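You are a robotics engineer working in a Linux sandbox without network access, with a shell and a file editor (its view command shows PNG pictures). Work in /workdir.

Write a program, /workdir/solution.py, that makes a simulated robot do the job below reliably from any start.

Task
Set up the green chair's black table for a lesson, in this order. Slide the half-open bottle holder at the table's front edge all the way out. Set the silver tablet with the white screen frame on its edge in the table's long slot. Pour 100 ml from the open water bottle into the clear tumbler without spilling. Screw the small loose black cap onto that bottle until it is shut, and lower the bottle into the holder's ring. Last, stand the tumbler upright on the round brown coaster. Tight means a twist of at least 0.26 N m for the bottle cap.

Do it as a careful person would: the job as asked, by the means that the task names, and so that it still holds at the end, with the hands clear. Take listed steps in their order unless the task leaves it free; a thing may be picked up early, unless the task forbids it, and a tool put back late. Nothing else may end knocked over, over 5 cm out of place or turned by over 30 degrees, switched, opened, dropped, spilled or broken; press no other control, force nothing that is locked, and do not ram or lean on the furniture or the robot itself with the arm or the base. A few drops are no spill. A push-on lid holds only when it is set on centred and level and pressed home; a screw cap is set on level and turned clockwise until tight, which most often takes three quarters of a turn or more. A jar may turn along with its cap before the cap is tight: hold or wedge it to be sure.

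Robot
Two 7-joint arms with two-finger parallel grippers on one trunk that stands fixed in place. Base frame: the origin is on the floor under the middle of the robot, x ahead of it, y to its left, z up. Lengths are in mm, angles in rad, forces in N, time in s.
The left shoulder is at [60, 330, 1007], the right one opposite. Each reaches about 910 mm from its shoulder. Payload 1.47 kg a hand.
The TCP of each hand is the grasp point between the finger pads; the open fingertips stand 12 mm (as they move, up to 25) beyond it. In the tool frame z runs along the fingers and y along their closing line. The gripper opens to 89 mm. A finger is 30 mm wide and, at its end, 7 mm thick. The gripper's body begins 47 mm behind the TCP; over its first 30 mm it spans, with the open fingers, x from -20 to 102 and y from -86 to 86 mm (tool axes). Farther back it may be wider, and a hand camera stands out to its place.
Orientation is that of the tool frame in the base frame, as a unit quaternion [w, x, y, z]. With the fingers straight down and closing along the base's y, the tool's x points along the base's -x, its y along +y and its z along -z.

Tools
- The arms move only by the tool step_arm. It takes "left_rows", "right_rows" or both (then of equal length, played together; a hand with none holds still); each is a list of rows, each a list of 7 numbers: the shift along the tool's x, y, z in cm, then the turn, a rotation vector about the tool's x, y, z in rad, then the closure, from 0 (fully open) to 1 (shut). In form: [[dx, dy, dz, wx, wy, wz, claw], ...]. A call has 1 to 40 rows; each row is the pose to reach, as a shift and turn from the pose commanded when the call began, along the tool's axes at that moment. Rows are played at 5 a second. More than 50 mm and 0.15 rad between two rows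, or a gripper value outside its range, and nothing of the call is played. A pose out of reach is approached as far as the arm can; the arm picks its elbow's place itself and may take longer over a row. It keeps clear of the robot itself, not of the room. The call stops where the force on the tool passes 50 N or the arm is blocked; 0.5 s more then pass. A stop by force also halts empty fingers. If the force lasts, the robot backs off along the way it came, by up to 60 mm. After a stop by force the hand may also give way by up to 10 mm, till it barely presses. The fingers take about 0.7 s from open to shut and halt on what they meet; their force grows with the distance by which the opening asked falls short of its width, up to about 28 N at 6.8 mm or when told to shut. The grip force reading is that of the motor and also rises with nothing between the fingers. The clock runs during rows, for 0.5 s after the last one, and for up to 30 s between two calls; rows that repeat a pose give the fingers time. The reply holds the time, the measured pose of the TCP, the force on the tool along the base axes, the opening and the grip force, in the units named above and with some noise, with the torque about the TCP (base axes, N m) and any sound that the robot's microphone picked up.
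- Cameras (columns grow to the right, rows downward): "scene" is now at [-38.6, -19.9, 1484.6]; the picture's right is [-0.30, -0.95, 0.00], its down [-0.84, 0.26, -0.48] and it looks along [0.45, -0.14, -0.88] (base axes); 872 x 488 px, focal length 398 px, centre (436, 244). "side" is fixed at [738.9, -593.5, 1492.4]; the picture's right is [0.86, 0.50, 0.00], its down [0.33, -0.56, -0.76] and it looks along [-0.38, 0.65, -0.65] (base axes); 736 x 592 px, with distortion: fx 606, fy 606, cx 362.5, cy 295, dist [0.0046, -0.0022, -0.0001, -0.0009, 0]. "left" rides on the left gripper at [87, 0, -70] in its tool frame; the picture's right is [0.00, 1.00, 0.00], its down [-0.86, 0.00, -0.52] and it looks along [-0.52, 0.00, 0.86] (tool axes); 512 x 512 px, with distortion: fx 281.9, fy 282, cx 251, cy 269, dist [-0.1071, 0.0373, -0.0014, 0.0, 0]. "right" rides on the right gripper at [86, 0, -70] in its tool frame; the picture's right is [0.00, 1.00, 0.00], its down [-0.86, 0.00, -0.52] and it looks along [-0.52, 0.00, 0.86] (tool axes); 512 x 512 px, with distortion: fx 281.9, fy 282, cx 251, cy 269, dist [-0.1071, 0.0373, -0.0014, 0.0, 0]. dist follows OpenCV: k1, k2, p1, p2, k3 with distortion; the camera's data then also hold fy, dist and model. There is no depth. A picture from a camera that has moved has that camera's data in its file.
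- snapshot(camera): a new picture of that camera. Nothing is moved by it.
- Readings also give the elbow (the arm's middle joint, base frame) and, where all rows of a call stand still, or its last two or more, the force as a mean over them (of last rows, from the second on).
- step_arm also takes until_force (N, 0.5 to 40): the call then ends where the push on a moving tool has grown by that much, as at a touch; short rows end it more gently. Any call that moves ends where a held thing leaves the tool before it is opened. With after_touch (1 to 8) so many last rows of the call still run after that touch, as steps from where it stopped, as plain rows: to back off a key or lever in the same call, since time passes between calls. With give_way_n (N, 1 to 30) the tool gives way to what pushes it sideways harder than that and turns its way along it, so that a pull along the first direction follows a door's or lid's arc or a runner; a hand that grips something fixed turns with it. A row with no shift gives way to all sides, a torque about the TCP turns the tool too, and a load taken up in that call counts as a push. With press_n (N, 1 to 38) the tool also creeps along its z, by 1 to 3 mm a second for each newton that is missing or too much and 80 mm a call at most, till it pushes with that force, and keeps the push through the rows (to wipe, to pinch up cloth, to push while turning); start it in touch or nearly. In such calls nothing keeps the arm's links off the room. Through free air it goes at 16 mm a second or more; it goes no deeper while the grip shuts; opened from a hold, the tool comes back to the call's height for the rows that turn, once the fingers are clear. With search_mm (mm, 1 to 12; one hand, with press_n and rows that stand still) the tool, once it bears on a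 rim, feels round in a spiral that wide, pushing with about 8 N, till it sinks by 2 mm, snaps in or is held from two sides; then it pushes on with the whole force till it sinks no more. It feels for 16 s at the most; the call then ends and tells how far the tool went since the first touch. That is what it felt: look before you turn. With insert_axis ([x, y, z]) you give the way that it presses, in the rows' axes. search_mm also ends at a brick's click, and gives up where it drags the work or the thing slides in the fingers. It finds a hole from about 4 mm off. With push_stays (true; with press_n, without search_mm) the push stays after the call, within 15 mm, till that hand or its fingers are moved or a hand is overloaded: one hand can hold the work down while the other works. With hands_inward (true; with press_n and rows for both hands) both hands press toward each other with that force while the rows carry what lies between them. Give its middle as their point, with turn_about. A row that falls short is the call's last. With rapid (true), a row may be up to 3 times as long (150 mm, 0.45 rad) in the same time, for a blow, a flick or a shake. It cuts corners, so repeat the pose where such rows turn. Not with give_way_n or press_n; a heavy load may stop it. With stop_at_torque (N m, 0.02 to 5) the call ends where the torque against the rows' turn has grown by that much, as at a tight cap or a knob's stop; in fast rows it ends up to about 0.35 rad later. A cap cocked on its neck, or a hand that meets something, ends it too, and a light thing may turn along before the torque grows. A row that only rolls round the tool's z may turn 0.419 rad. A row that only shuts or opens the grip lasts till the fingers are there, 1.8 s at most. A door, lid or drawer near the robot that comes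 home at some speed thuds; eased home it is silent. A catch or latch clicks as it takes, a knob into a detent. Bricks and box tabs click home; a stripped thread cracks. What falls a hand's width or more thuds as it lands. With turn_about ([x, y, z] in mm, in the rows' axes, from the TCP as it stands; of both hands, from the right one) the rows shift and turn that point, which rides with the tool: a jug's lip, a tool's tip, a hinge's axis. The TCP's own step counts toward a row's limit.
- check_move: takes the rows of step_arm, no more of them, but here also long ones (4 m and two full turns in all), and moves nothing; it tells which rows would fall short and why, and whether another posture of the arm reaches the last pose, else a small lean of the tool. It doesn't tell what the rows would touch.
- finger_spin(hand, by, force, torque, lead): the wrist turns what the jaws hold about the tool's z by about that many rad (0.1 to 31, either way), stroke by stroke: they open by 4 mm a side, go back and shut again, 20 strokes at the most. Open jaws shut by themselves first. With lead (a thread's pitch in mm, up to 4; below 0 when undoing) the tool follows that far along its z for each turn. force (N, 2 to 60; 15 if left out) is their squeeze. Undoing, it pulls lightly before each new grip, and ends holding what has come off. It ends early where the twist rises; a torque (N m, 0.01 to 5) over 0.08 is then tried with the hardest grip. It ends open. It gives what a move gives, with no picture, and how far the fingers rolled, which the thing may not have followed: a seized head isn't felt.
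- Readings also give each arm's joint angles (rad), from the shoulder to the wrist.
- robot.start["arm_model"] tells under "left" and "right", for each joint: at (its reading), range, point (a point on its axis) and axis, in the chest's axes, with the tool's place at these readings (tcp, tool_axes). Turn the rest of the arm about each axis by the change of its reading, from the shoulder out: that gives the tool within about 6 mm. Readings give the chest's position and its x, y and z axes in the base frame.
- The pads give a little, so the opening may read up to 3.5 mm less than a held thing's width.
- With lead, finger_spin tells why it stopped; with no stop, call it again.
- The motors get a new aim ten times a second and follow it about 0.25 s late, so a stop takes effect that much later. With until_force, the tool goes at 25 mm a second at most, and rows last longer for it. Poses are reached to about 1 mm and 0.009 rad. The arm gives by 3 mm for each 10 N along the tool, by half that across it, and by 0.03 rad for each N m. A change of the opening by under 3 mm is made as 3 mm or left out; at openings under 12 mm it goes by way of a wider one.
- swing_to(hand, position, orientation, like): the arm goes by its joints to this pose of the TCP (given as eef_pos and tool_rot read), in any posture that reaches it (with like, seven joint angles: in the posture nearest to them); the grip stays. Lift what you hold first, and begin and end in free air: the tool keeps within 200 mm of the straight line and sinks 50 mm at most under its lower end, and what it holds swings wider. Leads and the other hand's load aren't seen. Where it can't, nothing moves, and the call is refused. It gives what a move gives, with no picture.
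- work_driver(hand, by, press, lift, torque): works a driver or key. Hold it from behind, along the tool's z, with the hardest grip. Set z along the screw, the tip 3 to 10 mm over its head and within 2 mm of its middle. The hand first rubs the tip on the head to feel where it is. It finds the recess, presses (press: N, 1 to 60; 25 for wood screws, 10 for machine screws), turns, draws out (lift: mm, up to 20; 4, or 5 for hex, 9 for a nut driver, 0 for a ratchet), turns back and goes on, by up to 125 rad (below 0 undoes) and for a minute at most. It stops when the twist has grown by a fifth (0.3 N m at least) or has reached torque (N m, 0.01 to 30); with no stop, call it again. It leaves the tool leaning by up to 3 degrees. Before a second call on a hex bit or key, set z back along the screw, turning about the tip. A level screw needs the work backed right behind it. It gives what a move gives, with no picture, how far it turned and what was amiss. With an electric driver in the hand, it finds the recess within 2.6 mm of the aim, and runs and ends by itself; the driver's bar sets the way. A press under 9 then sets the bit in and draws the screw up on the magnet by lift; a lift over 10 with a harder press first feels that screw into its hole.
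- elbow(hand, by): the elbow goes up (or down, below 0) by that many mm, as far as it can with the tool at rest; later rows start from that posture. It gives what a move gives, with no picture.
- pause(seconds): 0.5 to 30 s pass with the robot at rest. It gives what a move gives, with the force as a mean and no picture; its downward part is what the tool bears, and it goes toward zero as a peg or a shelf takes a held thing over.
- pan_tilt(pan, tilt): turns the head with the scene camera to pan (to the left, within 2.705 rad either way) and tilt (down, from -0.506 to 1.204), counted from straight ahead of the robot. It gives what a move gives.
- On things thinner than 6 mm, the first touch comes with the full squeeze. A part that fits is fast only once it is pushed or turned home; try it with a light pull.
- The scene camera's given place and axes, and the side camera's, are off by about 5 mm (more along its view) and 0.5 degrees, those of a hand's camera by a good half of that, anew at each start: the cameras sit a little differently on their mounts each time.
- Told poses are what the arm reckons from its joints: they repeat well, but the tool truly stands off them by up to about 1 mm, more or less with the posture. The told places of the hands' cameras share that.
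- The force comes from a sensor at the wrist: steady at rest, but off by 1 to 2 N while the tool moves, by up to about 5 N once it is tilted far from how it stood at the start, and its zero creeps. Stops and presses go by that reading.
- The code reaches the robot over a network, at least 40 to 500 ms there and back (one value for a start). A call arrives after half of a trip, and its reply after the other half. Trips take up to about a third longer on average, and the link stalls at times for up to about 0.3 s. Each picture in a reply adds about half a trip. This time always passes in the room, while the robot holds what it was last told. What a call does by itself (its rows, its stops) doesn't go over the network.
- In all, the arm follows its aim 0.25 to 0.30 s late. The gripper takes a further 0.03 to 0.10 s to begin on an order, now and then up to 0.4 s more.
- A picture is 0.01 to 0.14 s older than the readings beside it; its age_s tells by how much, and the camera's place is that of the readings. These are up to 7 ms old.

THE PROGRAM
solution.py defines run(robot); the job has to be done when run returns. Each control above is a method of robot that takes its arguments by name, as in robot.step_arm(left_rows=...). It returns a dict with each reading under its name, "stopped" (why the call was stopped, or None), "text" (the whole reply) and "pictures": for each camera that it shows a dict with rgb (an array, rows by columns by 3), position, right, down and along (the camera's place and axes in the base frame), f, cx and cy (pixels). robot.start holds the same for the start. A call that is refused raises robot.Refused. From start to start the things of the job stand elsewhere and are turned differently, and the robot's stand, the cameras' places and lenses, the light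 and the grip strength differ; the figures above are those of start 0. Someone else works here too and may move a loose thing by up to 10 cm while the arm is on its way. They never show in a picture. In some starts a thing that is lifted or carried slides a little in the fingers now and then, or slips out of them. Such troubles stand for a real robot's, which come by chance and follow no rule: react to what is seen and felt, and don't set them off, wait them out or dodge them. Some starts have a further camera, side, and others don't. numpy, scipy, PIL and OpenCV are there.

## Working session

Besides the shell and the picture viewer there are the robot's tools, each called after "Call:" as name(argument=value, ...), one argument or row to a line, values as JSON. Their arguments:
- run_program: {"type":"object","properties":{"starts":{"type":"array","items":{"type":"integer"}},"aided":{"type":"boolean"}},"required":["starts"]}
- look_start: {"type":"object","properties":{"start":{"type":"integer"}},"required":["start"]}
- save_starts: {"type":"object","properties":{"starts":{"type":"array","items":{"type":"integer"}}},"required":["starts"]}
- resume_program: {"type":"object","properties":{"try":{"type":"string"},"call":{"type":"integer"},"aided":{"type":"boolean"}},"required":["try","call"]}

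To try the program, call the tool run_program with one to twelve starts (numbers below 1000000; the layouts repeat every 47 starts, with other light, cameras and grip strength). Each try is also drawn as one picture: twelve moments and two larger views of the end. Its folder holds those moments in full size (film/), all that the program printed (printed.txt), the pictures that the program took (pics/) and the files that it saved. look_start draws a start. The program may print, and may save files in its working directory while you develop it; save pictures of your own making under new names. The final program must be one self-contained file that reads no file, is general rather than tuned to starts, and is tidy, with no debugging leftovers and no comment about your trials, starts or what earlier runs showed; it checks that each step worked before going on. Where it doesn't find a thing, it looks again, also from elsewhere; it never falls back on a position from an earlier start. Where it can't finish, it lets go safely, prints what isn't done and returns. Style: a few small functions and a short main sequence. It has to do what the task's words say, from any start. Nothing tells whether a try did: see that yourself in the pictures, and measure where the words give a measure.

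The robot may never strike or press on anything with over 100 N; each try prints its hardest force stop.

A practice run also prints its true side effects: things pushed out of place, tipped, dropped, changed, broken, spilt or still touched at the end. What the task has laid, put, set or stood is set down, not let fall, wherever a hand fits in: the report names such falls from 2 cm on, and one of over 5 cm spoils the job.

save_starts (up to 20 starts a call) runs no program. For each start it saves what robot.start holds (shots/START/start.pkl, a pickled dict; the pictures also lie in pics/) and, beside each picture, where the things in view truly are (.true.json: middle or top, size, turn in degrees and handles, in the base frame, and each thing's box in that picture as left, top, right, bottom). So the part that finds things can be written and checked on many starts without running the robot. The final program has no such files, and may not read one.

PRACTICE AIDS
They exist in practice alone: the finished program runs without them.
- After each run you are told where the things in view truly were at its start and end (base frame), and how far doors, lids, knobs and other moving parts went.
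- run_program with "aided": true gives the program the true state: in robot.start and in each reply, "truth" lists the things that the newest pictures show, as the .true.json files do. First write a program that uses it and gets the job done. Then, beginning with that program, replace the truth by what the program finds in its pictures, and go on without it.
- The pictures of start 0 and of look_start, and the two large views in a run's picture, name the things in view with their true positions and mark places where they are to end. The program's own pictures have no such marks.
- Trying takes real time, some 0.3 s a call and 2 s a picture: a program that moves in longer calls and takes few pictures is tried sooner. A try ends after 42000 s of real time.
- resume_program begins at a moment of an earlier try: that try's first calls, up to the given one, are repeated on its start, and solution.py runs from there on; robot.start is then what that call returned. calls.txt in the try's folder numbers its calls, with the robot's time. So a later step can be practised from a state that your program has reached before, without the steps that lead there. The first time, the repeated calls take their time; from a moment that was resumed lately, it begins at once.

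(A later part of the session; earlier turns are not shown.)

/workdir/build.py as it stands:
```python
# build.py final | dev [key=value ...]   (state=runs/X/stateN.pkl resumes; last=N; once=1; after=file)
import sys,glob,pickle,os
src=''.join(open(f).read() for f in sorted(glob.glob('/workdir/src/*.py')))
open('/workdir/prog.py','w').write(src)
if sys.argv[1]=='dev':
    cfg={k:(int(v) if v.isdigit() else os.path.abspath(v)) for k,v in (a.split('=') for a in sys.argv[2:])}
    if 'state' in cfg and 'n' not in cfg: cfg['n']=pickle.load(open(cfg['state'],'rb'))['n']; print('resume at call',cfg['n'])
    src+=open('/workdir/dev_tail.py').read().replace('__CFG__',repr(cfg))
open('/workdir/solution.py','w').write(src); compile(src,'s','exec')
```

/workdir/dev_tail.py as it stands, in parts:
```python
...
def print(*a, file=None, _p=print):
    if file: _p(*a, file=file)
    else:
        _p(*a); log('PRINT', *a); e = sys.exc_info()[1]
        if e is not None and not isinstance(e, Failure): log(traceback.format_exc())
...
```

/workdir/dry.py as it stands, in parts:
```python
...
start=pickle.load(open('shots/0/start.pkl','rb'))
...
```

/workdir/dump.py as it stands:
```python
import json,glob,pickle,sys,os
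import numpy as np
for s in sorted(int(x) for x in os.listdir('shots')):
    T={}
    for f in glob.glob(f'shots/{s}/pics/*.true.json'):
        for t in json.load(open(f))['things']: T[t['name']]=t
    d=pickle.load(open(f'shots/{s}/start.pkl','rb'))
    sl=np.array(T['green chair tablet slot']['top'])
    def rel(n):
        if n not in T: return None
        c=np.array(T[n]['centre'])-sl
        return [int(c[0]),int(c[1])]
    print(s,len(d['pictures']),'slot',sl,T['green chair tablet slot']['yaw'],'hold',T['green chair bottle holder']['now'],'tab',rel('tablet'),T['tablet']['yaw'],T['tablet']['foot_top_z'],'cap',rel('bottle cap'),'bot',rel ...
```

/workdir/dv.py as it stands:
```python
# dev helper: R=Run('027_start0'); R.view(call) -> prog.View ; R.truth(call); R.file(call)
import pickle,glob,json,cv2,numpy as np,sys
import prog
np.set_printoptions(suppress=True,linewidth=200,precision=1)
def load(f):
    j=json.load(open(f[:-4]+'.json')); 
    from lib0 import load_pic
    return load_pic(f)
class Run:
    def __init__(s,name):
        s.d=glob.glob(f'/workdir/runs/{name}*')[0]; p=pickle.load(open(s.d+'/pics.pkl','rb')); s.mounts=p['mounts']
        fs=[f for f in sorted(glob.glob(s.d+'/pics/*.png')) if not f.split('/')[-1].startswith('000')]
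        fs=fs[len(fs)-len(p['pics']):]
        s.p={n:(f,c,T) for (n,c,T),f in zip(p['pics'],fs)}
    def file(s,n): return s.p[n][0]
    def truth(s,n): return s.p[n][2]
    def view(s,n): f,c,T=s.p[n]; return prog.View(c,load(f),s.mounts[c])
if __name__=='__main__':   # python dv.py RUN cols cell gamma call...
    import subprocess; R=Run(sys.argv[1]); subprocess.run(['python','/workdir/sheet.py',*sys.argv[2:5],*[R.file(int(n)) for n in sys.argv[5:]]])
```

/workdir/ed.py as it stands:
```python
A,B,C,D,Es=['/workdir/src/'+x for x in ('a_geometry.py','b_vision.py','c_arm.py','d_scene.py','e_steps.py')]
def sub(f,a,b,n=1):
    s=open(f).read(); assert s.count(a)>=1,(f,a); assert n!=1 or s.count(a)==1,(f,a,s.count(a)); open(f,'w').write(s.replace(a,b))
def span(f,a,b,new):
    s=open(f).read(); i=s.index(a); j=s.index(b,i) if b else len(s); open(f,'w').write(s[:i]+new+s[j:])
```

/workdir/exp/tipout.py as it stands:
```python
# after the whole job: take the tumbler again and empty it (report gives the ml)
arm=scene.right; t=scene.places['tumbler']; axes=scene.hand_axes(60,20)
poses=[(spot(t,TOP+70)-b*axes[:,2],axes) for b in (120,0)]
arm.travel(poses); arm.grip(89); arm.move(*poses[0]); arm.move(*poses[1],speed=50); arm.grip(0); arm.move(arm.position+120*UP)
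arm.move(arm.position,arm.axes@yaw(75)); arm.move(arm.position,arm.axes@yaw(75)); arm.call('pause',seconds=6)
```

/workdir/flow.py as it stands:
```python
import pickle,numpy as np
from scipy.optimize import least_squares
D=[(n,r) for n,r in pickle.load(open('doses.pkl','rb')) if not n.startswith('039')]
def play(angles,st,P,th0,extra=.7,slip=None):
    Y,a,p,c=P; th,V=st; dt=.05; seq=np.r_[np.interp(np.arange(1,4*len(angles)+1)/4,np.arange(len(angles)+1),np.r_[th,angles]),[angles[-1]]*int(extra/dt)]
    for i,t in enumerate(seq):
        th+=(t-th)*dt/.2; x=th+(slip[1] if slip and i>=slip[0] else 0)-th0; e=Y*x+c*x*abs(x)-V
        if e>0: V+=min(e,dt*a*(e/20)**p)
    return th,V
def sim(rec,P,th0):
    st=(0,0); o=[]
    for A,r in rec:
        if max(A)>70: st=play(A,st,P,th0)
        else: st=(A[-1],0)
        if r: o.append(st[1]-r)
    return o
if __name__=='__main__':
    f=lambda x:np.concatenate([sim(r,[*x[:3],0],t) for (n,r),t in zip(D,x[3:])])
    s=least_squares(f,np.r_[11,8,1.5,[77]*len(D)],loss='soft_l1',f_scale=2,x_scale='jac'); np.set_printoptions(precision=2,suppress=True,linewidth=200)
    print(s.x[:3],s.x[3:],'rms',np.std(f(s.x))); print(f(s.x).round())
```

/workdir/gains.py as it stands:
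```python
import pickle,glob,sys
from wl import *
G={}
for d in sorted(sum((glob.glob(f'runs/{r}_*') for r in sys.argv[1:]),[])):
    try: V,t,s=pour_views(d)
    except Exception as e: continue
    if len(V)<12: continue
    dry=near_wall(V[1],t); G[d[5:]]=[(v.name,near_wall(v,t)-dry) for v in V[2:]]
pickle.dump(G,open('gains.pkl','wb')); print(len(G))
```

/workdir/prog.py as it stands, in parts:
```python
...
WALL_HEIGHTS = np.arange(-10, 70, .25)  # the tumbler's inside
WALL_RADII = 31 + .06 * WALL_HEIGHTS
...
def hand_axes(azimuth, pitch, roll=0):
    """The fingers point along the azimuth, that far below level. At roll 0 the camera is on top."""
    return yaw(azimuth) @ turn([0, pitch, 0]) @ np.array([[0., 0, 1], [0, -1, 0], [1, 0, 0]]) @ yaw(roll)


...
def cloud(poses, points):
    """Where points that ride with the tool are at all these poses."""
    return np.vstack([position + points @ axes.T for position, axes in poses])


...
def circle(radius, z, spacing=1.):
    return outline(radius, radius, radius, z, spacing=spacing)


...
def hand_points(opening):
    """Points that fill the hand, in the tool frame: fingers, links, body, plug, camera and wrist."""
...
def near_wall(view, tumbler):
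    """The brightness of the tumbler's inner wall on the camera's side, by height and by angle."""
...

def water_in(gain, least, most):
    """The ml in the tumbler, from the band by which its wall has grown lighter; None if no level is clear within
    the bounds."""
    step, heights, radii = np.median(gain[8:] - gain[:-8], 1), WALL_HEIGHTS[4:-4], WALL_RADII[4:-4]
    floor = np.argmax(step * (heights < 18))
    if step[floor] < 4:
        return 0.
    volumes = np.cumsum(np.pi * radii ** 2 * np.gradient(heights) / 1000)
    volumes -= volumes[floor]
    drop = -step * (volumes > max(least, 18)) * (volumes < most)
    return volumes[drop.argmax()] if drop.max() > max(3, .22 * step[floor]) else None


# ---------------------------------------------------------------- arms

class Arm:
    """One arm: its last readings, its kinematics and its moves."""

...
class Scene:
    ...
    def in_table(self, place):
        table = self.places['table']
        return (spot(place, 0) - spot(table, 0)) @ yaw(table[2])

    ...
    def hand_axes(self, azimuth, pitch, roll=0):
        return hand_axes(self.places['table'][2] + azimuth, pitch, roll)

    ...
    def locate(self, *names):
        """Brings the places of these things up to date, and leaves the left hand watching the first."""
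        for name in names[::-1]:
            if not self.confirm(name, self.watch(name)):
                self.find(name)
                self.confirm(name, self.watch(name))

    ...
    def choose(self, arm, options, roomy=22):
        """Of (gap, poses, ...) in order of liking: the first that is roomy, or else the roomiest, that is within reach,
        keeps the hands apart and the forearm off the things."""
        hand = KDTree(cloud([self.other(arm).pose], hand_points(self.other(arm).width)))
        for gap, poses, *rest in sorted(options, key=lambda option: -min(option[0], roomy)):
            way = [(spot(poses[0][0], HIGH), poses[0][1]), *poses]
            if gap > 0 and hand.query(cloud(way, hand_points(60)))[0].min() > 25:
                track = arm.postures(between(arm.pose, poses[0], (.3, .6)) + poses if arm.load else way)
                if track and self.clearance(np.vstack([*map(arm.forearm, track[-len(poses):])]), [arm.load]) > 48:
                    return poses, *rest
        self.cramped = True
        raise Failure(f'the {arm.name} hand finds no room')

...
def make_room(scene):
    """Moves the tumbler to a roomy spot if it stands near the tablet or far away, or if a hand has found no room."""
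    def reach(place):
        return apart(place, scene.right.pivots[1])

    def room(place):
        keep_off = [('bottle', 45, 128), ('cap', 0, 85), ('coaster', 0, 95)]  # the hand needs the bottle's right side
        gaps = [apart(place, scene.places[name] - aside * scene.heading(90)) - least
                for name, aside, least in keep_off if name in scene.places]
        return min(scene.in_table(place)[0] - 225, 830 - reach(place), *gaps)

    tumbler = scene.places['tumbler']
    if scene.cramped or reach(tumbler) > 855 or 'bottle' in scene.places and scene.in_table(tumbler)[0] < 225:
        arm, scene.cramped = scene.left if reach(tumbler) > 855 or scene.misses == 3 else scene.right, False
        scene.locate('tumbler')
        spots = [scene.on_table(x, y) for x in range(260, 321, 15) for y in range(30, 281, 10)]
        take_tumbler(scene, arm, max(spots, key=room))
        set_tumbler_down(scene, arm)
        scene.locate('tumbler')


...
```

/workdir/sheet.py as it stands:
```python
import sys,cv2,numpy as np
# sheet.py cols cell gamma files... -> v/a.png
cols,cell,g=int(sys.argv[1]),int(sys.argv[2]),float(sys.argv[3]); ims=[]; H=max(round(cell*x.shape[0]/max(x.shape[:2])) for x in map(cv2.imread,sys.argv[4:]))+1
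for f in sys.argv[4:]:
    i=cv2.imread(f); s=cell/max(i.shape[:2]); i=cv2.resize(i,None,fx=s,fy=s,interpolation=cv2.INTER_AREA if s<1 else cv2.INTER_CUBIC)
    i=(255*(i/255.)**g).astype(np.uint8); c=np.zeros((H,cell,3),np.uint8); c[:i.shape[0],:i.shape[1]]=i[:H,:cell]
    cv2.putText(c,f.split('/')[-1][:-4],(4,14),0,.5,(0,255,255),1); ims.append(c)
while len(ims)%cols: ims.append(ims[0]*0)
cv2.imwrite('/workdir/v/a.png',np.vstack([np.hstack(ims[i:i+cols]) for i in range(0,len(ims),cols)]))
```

```bash
cd /workdir; python anom.py 042 900; awk '/== step 3/,/PRINT/' runs/042_start337/log.txt | grep -v "see table\|TRUE" | cut -c1-170 | tail -32
```

```text
start156 None 18.6 18.6 18.6 20.2 49.8 48.2 53.1 53.9 64.6 66.2 78.7 77.9 91.4 92.3 93.3 95.7 100.9 99.2 roll8.90 | see coaster llll span 130 score 0.34/0.40 NO; #359 tumbler [ 0. 0. 119.] <module>/move; #360 tumbler [-13. 12. 13.] <module>/move; #361 tumbler [10. 1. 18.] <module>/move
start329 None 0.0 0.0 18.6 18.6 21.0 21.0 32.9 34.5 59.4 48.3 49.0 72.5 55.6 58.0 72.1 72.9 83.9 82.2 113.3 None None 105.2 106.0 roll8.72 | Could not pour the water: the bottle has slid down.; #161 tumbler [-4. 38. 0.] watch_tumbler/move; Could not pour the water: the tumbler is no longer where it was.; #163 tumbler [-2. 20. 0.] withdraw/move; see coaster llll span 130 score 0.19/0.40 NO; see cap llll span 130 score 0.19/0.40 NO; #428 tumbler [ 0. 0. 119.] <module>/move; #429 tumbler [-13. 12. 13.] <module>/move; #430 tumbler [10. 2. 18.] <module>/move
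start337 None 21.3 20.5 29.3 27.7 44.8 45.6 55.5 57.1 66.3 66.3 83.3 83.3 91.9 91.0 101.4 101.4 roll8.90 | err table [-3.9, 4.8]; Could not pour the water: the right arm fell short.; err coaster [-1.9, 5.5]; #422 tumbler [ 1. 0. 119.] <module>/move; #423 tumbler [-13. 11. 12.] <module>/move; #424 tumbler [10. 2. 19.] <module>/move
== step 3 pour the water at call 95
#96 182s travel/swing l [411.4, 134.4, 1080.7] F [-0.5, 0.3, 0.5] w 88.8 q[-0.3 -0.5 0.6 2.1 0.4 1.3 1.6]   
  see tumbler l span 12 score 0.55/0.25 ok [436.1  70.6   0. ] err [-0.9  1.6]
#99 185s travel/swing l [413.3, 129.7, 1079.7] F [-0.3, 0.4, 0.6] w 88.8 q[-0.3 -0.5 0.6 2.1 0.4 1.3 1.6]   
  see tumbler l span 12 score 0.58/0.25 ok [435.6  70.5   0. ] err [-1.4  1.5]
#102 190s travel/swing l [330.1, 479.9, 1100.0] F [-0.3, 0.4, 0.3] w 88.8 q[ 0.2 -0.7 -0.5 2.2 -0.3 1.6 -1.2]   
  choose take_tumbler option 7/120 gap 21 (0.1s)
#103 197s travel/swing r [322.2, 105.8, 1059.9] F [0.0, -0.3, -0.1] w 88.8 q[ 1.5 0.3 0  1.9 -1.3 1.7 2.2]   
  see tumbler r span 12 score 0.70/0.25 ok [436.9  68.5   0. ] err [-0.1 -0.5]
#105 199s approach/move r [322.5, 105.9, 1014.4] F [0.2, 0.0, 0.4] w 88.8 q[ 1.5 0.3 0  2 -1.3 1.7 2.3]   
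#106 200s approach/move r [322.2, 106.0, 1014.4] F [0.2, 0.1, -0.1] w 88.8 q[ 1.5 0.3 0  2 -1.3 1.7 2.3]   
PRINT Could not pour the water: the right arm fell short.
```

```bash
cd /workdir && awk '/== step 3/,/== step 4/' runs/042_start329/log.txt | grep -n "" | sed -n '/PRINT Could not pour the water: the bottle has/,$p' | grep -v "see table" | grep -A14 -m1 "choose watch_tumbler" | cut -c1-150; grep "^  water" runs/042_start329/log.txt | cut -c1-90; echo; awk '/== step 3/,/== step 4/' runs/042_start337/log.txt | grep "choose\|PRINT\|see table" | cut -c1-100 | uniq | head -40
```

```text
74:  choose watch_tumbler option 0/10 gap 68 (0.0s)
75:#160 248s travel/swing l [584.1, 260.5, 1060.0] F [-0.4, 2.3, -2.7] w 88.7 q[-0.5 0.2 0.2 2  1.3 1.6 -2.2]   
76:  TRUE #161 tumbler moved [-4. 38.  0.] to [602. 181. 816.]
77:#161 250s watch_tumbler/move l [584.6, 261.5, 890.0] F [-0.3, 2.2, -2.4] w 88.7 q[-0.5 0.6 0.2 2  1.3 1.5 -2.5]   
78:PRINT Could not pour the water: the tumbler is no longer where it was.
79:  TRUE #163 tumbler moved [-2. 20.  0.] to [600. 206. 816.]
80:#163 252s withdraw/move l [585.5, 261.6, 1060.0] F [-0.3, 2.2, -2.5] w 88.7 q[-0.5 0.3 0.2 1.9 1.3 1.6 -2.2]   
81:#164 255s travel/swing l [329.9, 480.2, 1100.0] F [0.2, 0.3, -0.4] w 88.7 q[ 0.2 -0.7 -0.5 2.2 -0.3 1.6 -1.2]   
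82:#165 258s travel/swing l [420.3, 70.0, 1080.0] F [0.5, 0.4, -0.4] w 88.7 q[ 0.8 -0.3 -0.1 2.1 -0.2 1.1 -2.5]   
83:#167 261s travel/swing l [458.7, 29.0, 1080.2] F [0.4, 0.2, -0.4] w 88.7 q[ 0.6 0  0.1 1.7 -0.2 1.4 -0.8]   
84:#169 264s travel/swing l [506.6, 105.3, 1080.3] F [-0.1, 0.5, -0.2] w 88.7 q[ 0.5 0 -0.1 1.7 0.1 1.4 0.4]   
85:#171 266s travel/swing l [459.0, 150.5, 1079.7] F [0.2, 1.0, -0.4] w 88.7 q[-0.2 -0.4 0.5 2.1 0.4 1.2 1.5]   
86:#173 271s travel/swing l [330.0, 479.8, 1099.5] F [0.4, 0.2, -0.4] w 88.7 q[ 0.2 -0.7 -0.5 2.2 -0.3 1.6 -1.2]   
87:  see coaster llll span 130 score 0.19/0.40 NO [652.8 -81.9   0. ] err  true [654.0, -83.0, 773.0]
88:  see tumbler llll span 130 score 0.60/0.40 ok [601.5 205.8   0. ] err [ 1.5 -0.2]
  water None at 78.4 steps 7@5 -5 #252 bounds 0 0 free 52.48086096705309
  water 0.0 at 79.4 steps 2@10 -2 #254 bounds 2 57 free 0.0
  water 0.0 at 79.4 steps 3@12 -3 #256 bounds 2 57 free 0.0
  water 18.6 at 81.4 steps 15@4 -2 #258 bounds -10 45 free 18.635454889940114
  water 18.6 at 81.4 steps 15@4 -3 #260 bounds -10 45 free 18.635454889940114
  water 21.0 at 81.4 steps 15@4 -3 #262 bounds 9 64 free 20.994962601919703
  water 21.0 at 81.4 steps 17@4 -2 #264 bounds 9 64 free 20.994962601919703
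  water 32.9 at 83.4 steps 15@4 -4 #266 bounds 11 66 free 32.893421978745906
  water 34.5 at 83.4 steps 15@4 -4 #268 bounds 11 66 free 34.52539235980424
  water 59.4 at 84.2 steps 16@3 -6 #270 bounds 25 80 free 59.44211435935453
  water 48.3 at 84.2 steps 15@4 -5 #272 bounds 25 80 free 48.253275457116985
  water 49.0 at 84.2 steps 15@4 -5 #274 bounds 25 80 free 49.021247912923315
  water 72.5 at 84.9 steps 17@3 -5 #276 bounds 39 94 free 72.535888008576
  water 55.6 at 84.9 steps 16@4 -6 #278 bounds 39 94 free 55.55717395638513
  water 58.0 at 84.9 steps 17@4 -6 #280 bounds 39 94 free 58.02069870156765
  water 72.1 at 86.4 steps 16@4 -4 #282 bounds 48 103 free 217.76757829782366
  water 72.9 at 86.4 steps 15@4 -5 #284 bounds 48 103 free 215.8403277382988
  water 83.9 at 87.0 steps 16@4 -5 #286 bounds 63 118 free 83.88064723689895
  water 82.2 at 87.0 steps 16@4 -4 #288 bounds 63 118 free 82.18994870817257
  water 113.3 at 88.1 steps 16@3 -6 #290 bounds 72 127 free 113.337210285136
  water None at 88.1 steps 14@4 -3 #292 bounds 72 127 free 218.5348141483275
  water None at 88.1 steps 17@4 -4 #294 bounds 72 127 free 219.69813153516543
  water 105.2 at 87.7 steps 15@4 -4 #296 bounds 72 138 free 105.17836300227
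  water 106.0 at 87.7 steps 15@4 -5 #298 bounds 72 138 free 106.04353884805252

  see table ls span 30 score 0.76/0.25 ok [ 370.3 -141.4    2.6] err [-0.7  1.6]
  see table ls span 30 score 0.75/0.25 ok [ 370.1 -141.5    2.6] err [-0.9  1.5]
  choose take_tumbler option 7/120 gap 21 (0.1s)
PRINT Could not pour the water: the right arm fell short.
  see table ls span 30 score 0.75/0.25 ok [ 370.2 -141.5    2.6] err [-0.8  1.5]
  see table ls span 30 score 0.75/0.25 ok [ 370.1 -141.6    2.6] err [-0.9  1.4]
  choose take_tumbler option 7/120 gap 17 (0.1s)
PRINT Could not pour the water: the right arm fell short.
  see table ls span 30 score 0.74/0.25 ok [ 370.4 -141.5    2.6] err [-0.6  1.5]
  see table ls span 30 score 0.76/0.25 ok [ 370.2 -141.3    2.6] err [-0.8  1.7]
  choose take_tumbler option 7/120 gap 17 (0.2s)
PRINT Could not pour the water: the right arm fell short.
  see table ls span 30 score 0.75/0.25 ok [ 370.  -141.4    2.6] err [-1.   1.6]
  see table ls span 30 score 0.76/0.25 ok [ 370.3 -141.6    2.6] err [-0.7  1.4]
  choose take_tumbler option 2/120 gap 25 (0.2s)
  see table ls span 30 score 0.64/0.25 ok [ 369.9 -141.4    2.7] err [-1.1  1.6]
  see table ls span 30 score 0.68/0.25 ok [ 370.3 -141.5    2.7] err [-0.7  1.5]
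  choose lift_bottle option 0/10 gap 24 (0.1s)
  see table ls span 30 score 0.57/0.25 ok [ 369.8 -141.4    2.7] err [-1.2  1.6]
  choose plan_pour option 4/15 gap 19 (0.1s)
  choose watch_tumbler option 0/10 gap 61 (0.0s)
```

```bash
cd /workdir && python - <<'E'
import cv2,numpy as np
from dv import *
from prog import *
R=Run('042_start329'); t=np.array([601.5,205.8,0]); ns=[n for n in R.p if R.p[n][1]=='left' and 215<n<300]
P={n:R.view(n).position for n in ns}; ns=[n for n in ns if np.linalg.norm(P[n]-P[298])<2]; dry=near_wall(R.view(ns[1]),t); a=[];b=[]
for n in [ns[1],270,272,276,278,290,292,294,296,298]:
    i=cv2.imread(R.file(n))[150:340,165:325]; i=(255*(i/255.)**.7).astype(np.uint8); i=cv2.resize(i,(270,320),interpolation=cv2.INTER_CUBIC); cv2.putText(i,str(n),(4,14),0,.5,(0,255,255),1)
    x=near_wall(R.view(n),t)-dry; g=cv2.resize(np.clip((x[20:290][::-1]+5)*6,0,255).astype(np.uint8),(270,220)); a.append(np.vstack([i,np.dstack([g]*3)]))
cv2.imwrite('v/a.png',np.vstack([np.hstack(a[:5]),np.hstack(a[5:])]))
E
awk '/== step 2/,/== step 3/' runs/042_start337/log.txt | grep -v "TRUE" | cut -c1-125 | grep "see table\|steady\|push_tablet/\|lower_into" | head -40
```

```text
  see table rs span 30 score 0.79/0.25 ok [ 363.6 -134.9    1.5] err [-0.4  1.1]
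  see tablet rs span 12 score 0.98/0.25 ok [ 501.  -220.6    0.5] err [-1.  -0.6]
  choose steady_table option 5/24 gap 17 (0.1s)
#42 82s steady_table/grip l [385.4, 175.7, 1060.1] F [0.0, 0.1, 0.3] w 0.0 q[-0.5 -0.6 0.7 2.2 0.4 1.5 1.5]   
#43 85s steady_table/move l [385.1, 174.5, 809.2] F [0.1, 0.2, 0.2] w 0.0 q[-0.7 -0.1 1.2 2.6 0.2 0.6 1.7]   
#44 87s steady_table/feel l [385.6, 175.0, 794.3] F [-0.2, 0.1, 0.9] w 0.0 q[-0.8 -0  1.2 2.6 0.1 0.5 1.8] {'until_force': 3}
#45 89s overhang_tablet/steady_table l [385.3, 175.5, 794.3] F [0.1, 0.4, 0.8] w 0.0 q[-0.8 -0  1.2 2.6 0.1 0.5 1.8] {'press_
#47 94s push_tablet/grip r [499.2, -94.0, 1060.0] F [-0.2, -0.2, 0.1] w 70.0 q[ 0.4 0.1 0.1 1.7 -0  1.4 2 ]   
  see tablet rs span 12 score 0.78/0.25 ok [ 505.7 -223.1    1.2] err [-0.3 -0.1]
  see tablet rs span 12 score 0.75/0.25 ok [ 507.9 -224.4    1.6] err [-1.1 -0.4]
  see tablet rs span 12 score 0.68/0.25 ok [ 508.1 -224.6    1.6] err [-0.9 -0.6]
#57 109s push_tablet/feel r [507.3, -98.5, 788.8] F [-0.3, -0.3, 1.1] w 70.0 q[ 0.4 0.4 0.1 2.1 -0  0.7 2.1] {'until_force': 
#58 110s push_tablet/move r [507.1, -98.5, 790.8] F [-0.2, 0.0, -0.2] w 70.0 q[ 0.4 0.4 0.1 2.1 -0  0.7 2.1]   
#59 115s push_tablet/move r [508.7, -182.0, 791.2] F [-0.4, 0.8, -0.1] w 70.0 q[ 0.3 0.3 0  2.2 -0  0.6 1.9]   
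  see table rs span 30 score 0.72/0.25 ok [ 370.  -141.8    2.6] err [-1.   1.2]
  see tablet rs span 12 score 0.97/0.25 ok [ 510.7 -304.1    1.4] err [-0.3 -0.1]
  see table ls span 30 score 0.72/0.25 ok [ 370.7 -141.2    2.6] err [-0.3  1.8]
  see tablet l span 12 score 0.97/0.25 ok [ 511.  -303.2    1.4] err [0.  0.8]
  see tablet ls span 12 score 0.96/0.25 ok [ 511.  -303.8    1.3] err [0.  0.2]
  see tablet ls span 12 score 0.95/0.25 ok [ 511.  -303.8    1.3] err [0.  0.2]
  see tablet ls span 12 score 0.95/0.25 ok [ 511.  -303.8    1.3] err [-0.   0.2]
  see table ls span 30 score 0.73/0.25 ok [ 370.6 -141.     2.6] err [-0.4  2. ]
#88 167s lower_into/move r [376.7, -271.6, 850.9] F [-0.1, 0.4, -3.0] w 7.3 q[-0.8 0.4 0.2 2.4 0.9 1.5 -2.8]   
#89 170s lower_into/feel r [377.4, -271.2, 824.6] F [-0.1, 0.4, -0.1] w 7.3 q[-0.8 0.5 0.2 2.4 0.9 1.5 -2.9] {'until_force': 
```

View /workdir/v/a.png

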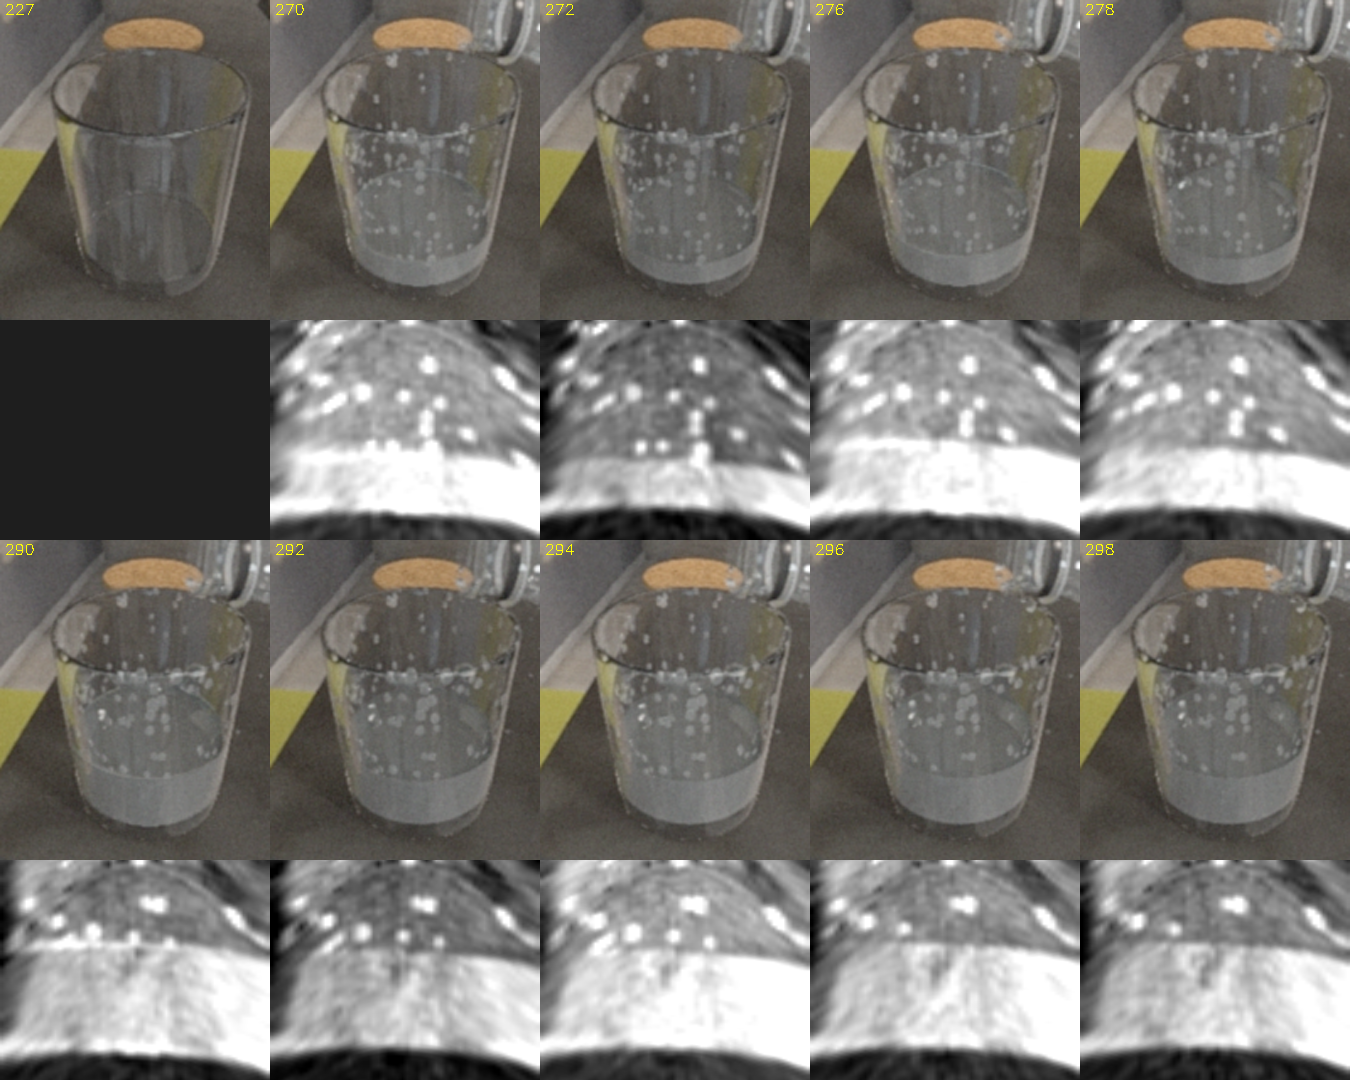

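```bash
cd /workdir && python gains.py 037 038 040 041 042 && cat > rd.py <<'E'
import pickle,cv2,numpy as np
from prog import *
G=pickle.load(open('gains.pkl','rb'))
def read(gain,slopes,lag):
    raw=np.median(gain[8:]-gain[:-8],1); heights=WALL_HEIGHTS[4:-4]; floor=np.argmax(raw*(heights<18))
    st=np.pad(gain[lag:]-gain[:-lag],(((lag-8)//2,)*2,(0,0))); r,c=np.indices(st.shape)
    S=np.array([np.median(st[np.clip(r+np.round(s*(c-27.5)).astype(int),0,len(st)-1),c],1) for s in slopes])
    vol=np.cumsum(np.pi*WALL_RADII[4:-4]**2*.25/1000); vol-=vol[floor]
    drop=-S.min(0)*(vol>18)*(vol<160); i=drop.argmax(); second=(drop*(abs(vol-vol[i])>14)).max()
    return vol[i],drop[i],second,raw[floor],slopes[S[:,i].argmin()]
for slopes,lag in [((0,),8),((-.4,-.2,0,.2,.4),8),((-.3,0,.3),8),((0,),12),((-.3,0,.3),12),((-.3,0,.3),16)]:
    R=[]
    for n,g in G.items():
        g=[x for x in g if water_in(x[1],0,0)!=0]
        R+=[(*read(x,slopes,lag),water_in(x,0,160) or 0) for _,x in g[1:]]
    R=np.array(R); R=R[R[:,0]>25]; ratio=R[:,2]/R[:,1]; d=(R[:,0]-R[:,5])[R[:,5]>0]
    print(slopes,lag,len(R),'drop',np.percentile(R[:,1],[0,1,5,50]).round(1),'rel',np.percentile(R[:,1]/R[:,3],[0,1,5,50]).round(2),'ratio',np.percentile(ratio,[100,99,95,50]).round(2),'2nd',np.percentile(R[:,2],[100,95]).round(1),'shift',np.mean(d[abs(d)<4]).round(1),np.std(d[abs(d)<4]).round(1),(abs(d)>4).sum(),'slope',R[:,4].mean().round(2))
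E
python rd.py; python - <<'E'
import pickle
for x in pickle.load(open('runs/042_start337/pics.pkl','rb'))['calls']:
    if x['n'] in (44,45,46,47,105): print(x['n'],x['name'],x['stopped'],x['left_eef_pos'],x['left_ft_force'],x['left_joint angles'],x['right_elbow'],[l[:260] for l in x['text'].split('\n') if not l.startswith(('left_','right_','chest','head','time','stopped','truth'))])
E
grep -h "overhang_tablet/steady_table" runs/03[789]_*/log.txt runs/04[02]_*/log.txt | awk '{printf "%s %s; ", $7,$11}'
```

```text
42
(0,) 8 351 drop [3.4 4.3 5.1 8.8] rel [0.24 0.26 0.32 0.59] ratio [0.9  0.71 0.57 0.16] 2nd [4.9 3.4] shift 0.0 0.0 0 slope 0.0
(-0.4, -0.2, 0, 0.2, 0.4) 8 355 drop [ 5.4  6.   6.8 10.1] rel [0.34 0.39 0.43 0.67] ratio [0.82 0.73 0.59 0.19] 2nd [6.5 4.8] shift 0.9 1.3 19 slope -0.25
(-0.3, 0, 0.3) 8 355 drop [ 5.5  5.8  6.6 10.1] rel [0.34 0.39 0.41 0.66] ratio [0.73 0.68 0.55 0.18] 2nd [5.9 4.3] shift 0.9 1.3 12 slope -0.22
(0,) 12 353 drop [ 4.8  5.7  7.1 11.8] rel [0.33 0.37 0.45 0.78] ratio [0.95 0.73 0.57 0.16] 2nd [7.3 4.9] shift -0.2 0.9 1 slope 0.0
(-0.3, 0, 0.3) 12 355 drop [ 6.7  7.7  8.8 13. ] rel [0.44 0.51 0.54 0.86] ratio [0.75 0.7  0.57 0.19] 2nd [9.5 6. ] shift 0.9 1.5 13 slope -0.23
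(-0.3, 0, 0.3) 16 354 drop [ 6.7  9.   9.9 14.8] rel [0.48 0.55 0.62 0.99] ratio [0.91 0.76 0.65 0.2 ] 2nd [11.1  7.4] shift 0.6 1.5 18 slope -0.22
44 step_arm stopped in row 7 (left hand): the force on the tool changed by as much as was asked; the commanded pose now lies on the row's line, as far along as the tool got [385.6, 175.0, 794.3] [-0.2, 0.1, 0.9] [-0.761, -0.035, 1.215, 2.637, 0.059, 0.52, 1.824] [-4.0, -319.1, 1298.0] ["left joints allow a turn about the tool's z of: [4.887, -1.92]"]
45 step_arm None [385.3, 175.5, 794.3] [0.1, 0.4, 0.8] [-0.761, -0.04, 1.215, 2.639, 0.068, 0.518, 1.817] [-4.0, -319.1, 1298.0] ["left joints allow a turn about the tool's z of: [4.887, -1.92]"]
46 swing_to None [385.6, 175.2, 794.2] [-5.3, 3.3, 11.6] [-0.768, -0.03, 1.22, 2.635, 0.056, 0.522, 1.824] [122.9, -297.9, 1296.0] []
47 step_arm None [385.2, 175.2, 794.2] [-1.9, -0.1, 3.8] [-0.766, -0.037, 1.222, 2.639, 0.066, 0.52, 1.817] [124.0, -297.9, 1296.1] ["right joints allow a turn about the tool's z of: [0.873, -5.061]"]
105 step_arm None [330.0, 479.9, 1100.0] [-0.4, 0.4, 0.3] [0.236, -0.67, -0.49, 2.159, -0.298, 1.597, -1.213] [70.0, -184.9, 1267.1] ['right hand out of reach, approached as far as the arm can: row 4 (row 4: the arm would meet the other arm; short by 17.0 mm and 0.0 rad)', "right joints allow a turn about the tool's z of: [0.698, -5.411]"]
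794.0] 5.8]; 794.2] 7.6]; 794.2] 7.1]; 793.9] 8.1]; 793.8] 7.1]; 794.3] 8.3]; 793.4] 7.8]; 793.6] 5.9]; 794.3] 7.7]; 793.5] 8.2]; 794.2] 6.7]; 794.2] 8.8]; 793.8] 8.1]; 794.4] 4.0]; 795.0] 7.1]; 794.3] 8.4]; 794.0] 5.8]; 794.1] 2.2]; 794.2] 3.4]; 793.7] 5.2]; 794.2] 9.1]; 794.8] 7.1]; 794.7] 7.6]; 793.9] 7.5]; 794.2] 7.6]; 794.0] 8.0]; 793.9] 8.5]; 793.7] 7.7]; 794.5] 7.7]; 794.2] 2.9]; 794.4] 7.8]; 794.1] 7.6]; 794.2] 7.1]; 794.4] 8.1]; 794.1] 2.8]; 793.9] 4.5]; 794.0] 6.8]; 793.8] 7.1]; 793.7] 8.5]; 794.3] 0.8]; 
```

```bash
cd /workdir && cat >> rd.py <<'E'
for n,g in G.items():
    g=[x for x in g if water_in(x[1],0,0)!=0][1:]
    a=[read(x,(-.3,0,.3),8)[0] for _,x in g]; b=[water_in(x,0,160) or 0 for _,x in g]
    if any(abs(x-y)>4 for x,y in zip(a,b)): print(n[4:],' '.join(f'{x:.0f}'+(f'({y:.0f})' if abs(x-y)>4 else '') for x,y in zip(a,b)))
E
python rd.py | tail -n +7; for d in runs/03[3-9]_* runs/04[02]_*; do awk '/== step 3/,/== step 4/' $d/log.txt 2>/dev/null | grep -A1 "choose take_tumbler" | tr '\n' ' ' | cut -c1-105 | sed "s|^|${d#runs/} |"; done | grep choose; OMP_NUM_THREADS=1 python dry.py | grep MOVED | cut -c1-170
```

```text
start156 20 21 31(18) 62 62 83 83 93 93 97 99
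start237 66 64 91(86) 89(85) 89(85) 89(85) 91 93 101 100
start244 22(0) 58 61 60 57 80 80 91 91 95 95
start273 61 60 87 87 101(97) 100(96) 106 105
start334 18 18 42 44 61 62(57) 90 90 96 96 103 102
start335 37 37 67(63) 67(63) 89 88 88 98 97
start156 19 18 18 18 46 46 49 49 63(18) 64(18) 74 74 86 85 91 91 98 96
start337 18(0) 18(0) 30 31 47 47 58 58 69 70 87 85 94 93 105 104
033_start107   choose take_tumbler option 2/96 gap 26 (0.1s) #112 204s take_tumbler/travel r [576.9, -98.2, 1059.9] F 
033_start119   choose take_tumbler option 4/96 gap 33 (0.1s) #113 178s take_tumbler/travel r [662.5, -96.1, 1059.7] F 
033_start156   choose take_tumbler option 77/96 gap 25 (2.0s) #105 195s take_tumbler/travel r [388.0, 47.0, 1060.6] F 
037_start107   choose take_tumbler option 4/120 gap 33 (0.1s) #113 202s travel/swing r [614.3, -123.5, 1060.2] F [-0.2
037_start119   choose take_tumbler option 4/120 gap 32 (0.1s) #112 168s travel/swing r [668.6, -122.9, 1059.9] F [0.8,
037_start156   choose take_tumbler option 77/120 gap 18 (0.3s) #105 185s travel/swing r [392.6, 46.2, 1059.6] F [-0.2,
037_start201   choose take_tumbler option 4/120 gap 32 (0.1s) #113 206s travel/swing r [612.7, -120.8, 1060.5] F [-1.3
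039_start237   choose take_tumbler option 0/120 gap 21 (0.1s) #206 339s travel/swing l [643.4, 146.3, 1060.1] F [-1.3,
039_start241   choose take_tumbler option 2/120 gap 20 (0.1s) #230 387s travel/swing l [723.3, 161.9, 1060.3] F [-0.3,
039_start244   choose take_tumbler option 2/120 gap 18 (0.1s) #204 345s travel/swing l [713.8, 168.9, 1059.7] F [0.6, 
039_start245   choose take_tumbler option 2/120 gap 29 (0.1s) #212 384s travel/swing l [619.5, 119.4, 1060.1] F [0.0, 
042_start156   choose take_tumbler option 77/120 gap 26 (0.2s) #104 185s travel/swing r [392.7, 46.2, 1059.9] F [-0.5,
042_start337   choose take_tumbler option 7/120 gap 21 (0.1s) #103 197s travel/swing r [322.2, 105.8, 1059.9] F [0.0, 
8 [364,-135] b[195,125] t[71,210] c[275,-100] take_tumb#7:21 MOVED [319. 240.] plan_pour#4:18
13 [314,-85] b[166,134] t[274,80] c[317,-134] reach:r:tablet miss lift_bottle[(166,134),(274,80)] take_tumb#4:30 MOVED [320. 229.] plan_pour#3:46
15 [364,-85] b[200,99] t[75,148] c[273,-157] take_tumb#31:17 MOVED [304. 220.] plan_pour#4:18 take_cap#9:16
25 [364,-85] b[160,124] t[279,78] c[284,-136] miss lift_bottle[(160,124),(279,78)] take_tumb#4:34 MOVED [305. 209.] plan_pour#4:18 take_cap#9:16
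```

```bash
cd /workdir && python - <<'E'
from ed import *
span(B,"def water_in",None,'''def water_in(gain, least, most):
    """The ml in the tumbler, from the band by which its wall has grown lighter; None if no level is clear within
    the bounds. The band's upper edge may look a little slanted."""
    steps, heights, radii = gain[8:] - gain[:-8], WALL_HEIGHTS[4:-4], WALL_RADII[4:-4]
    rows, columns = np.indices(steps.shape)
    shears = (np.round(slant * (columns - columns.mean())).astype(int) for slant in (0, -.3, .3))
    profiles = [np.median(steps[np.clip(rows + shear, 0, len(steps) - 1), columns], 1) for shear in shears]
    floor = np.argmax(profiles[0] * (heights < 18))
    if profiles[0][floor] < 4:
        return 0.
    volumes = np.cumsum(np.pi * radii ** 2 * np.gradient(heights) / 1000)
    volumes -= volumes[floor]
    drop = -np.min(profiles, 0) * (volumes > max(least, 18)) * (volumes < most)
    return volumes[drop.argmax()] if drop.max() > max(3.5, .24 * profiles[0][floor]) else None


''')
span(Es,"    tumbler = scene.places['tumbler']\n    if scene.cramped","        scene.locate('tumbler')\n        spots",'''    x, y, _ = scene.in_table(scene.places['tumbler'])
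    far, near = reach(scene.places['tumbler']) > 855, x < 225 and 'bottle' in scene.places
    if far or near or scene.cramped:
        arm = scene.left if far or near and y > 100 else scene.right
        arm, scene.cramped = scene.other(arm) if scene.misses == 3 else arm, False
''')
sub(D,"""        keeps the hands apart and the forearm off the things.\"\"\"
        hand = KDTree(cloud([self.other(arm).pose], hand_points(self.other(arm).width)))
""","""        keeps the hand off the other arm and the forearm off the things.\"\"\"
        other = self.other(arm)
        shoulder = other.pivots[1] + circle(100, 0, 20)[0]
        body = KDTree(np.vstack([cloud([other.pose], hand_points(other.width)), shoulder]))
""")
sub(D,"if gap > 0 and hand.query(","if gap > 0 and body.query(")
E
tail -c 200 src/b_vision.py | cat -A | tail -4; head -2 src/c_arm.py; python build.py dev; python - <<'E'
from prog import *
import pickle
class R: start=pickle.load(open('shots/0/start.pkl','rb'))
a=Arm(R,'left'); print(a.pivots[:3].round(),a.hinges[:3].round(2))
P=cloud([(np.array([322,106,1014.]),hand_axes(-17.4,8))],hand_points(60)); print(KDTree(a.pivots[1]+circle(100,0,20)[0]).query(P)[0].min(), np.linalg.norm(P-a.pivots[1],axis=1).min())
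E
OMP_NUM_THREADS=1 python dry.py | grep -E "MOVED|FAIL|miss" | cut -c1-190
```

```text
    drop = -np.min(profiles, 0) * (volumes > max(least, 18)) * (volumes < most)$
    return volumes[drop.argmax()] if drop.max() > max(3.5, .24 * profiles[0][floor]) else None$
$
$
# ---------------------------------------------------------------- arms

[[  60.  330. 1007.]
 [  60.  330. 1007.]
 [  -9.  489. 1243.]] [[ 0.    0.   -1.  ]
 [ 0.92  0.4   0.  ]
 [ 0.24 -0.54 -0.81]]
7.52224319227636 96.59513532094742
8 [364,-135] b[195,125] t[71,210] c[275,-100] take_tumb#2:25 MOVED [320. 241.] plan_pour#4:18
13 [314,-85] b[166,134] t[274,80] c[317,-134] reach:r:tablet miss lift_bottle[(166,134),(274,80)] take_tumb#4:30 MOVED [320. 229.] plan_pour#3:46
15 [364,-85] b[200,99] t[75,148] c[273,-157] take_tumb#2:23 MOVED [305. 221.] plan_pour#4:18 take_cap#9:16
25 [364,-85] b[160,124] t[279,78] c[284,-136] miss lift_bottle[(160,124),(279,78)] take_tumb#4:34 MOVED [305. 209.] plan_pour#4:18 take_cap#9:16
```

```bash
cd /workdir; python build.py dev after=exp/tipout.py
```

```text
(no output)
```

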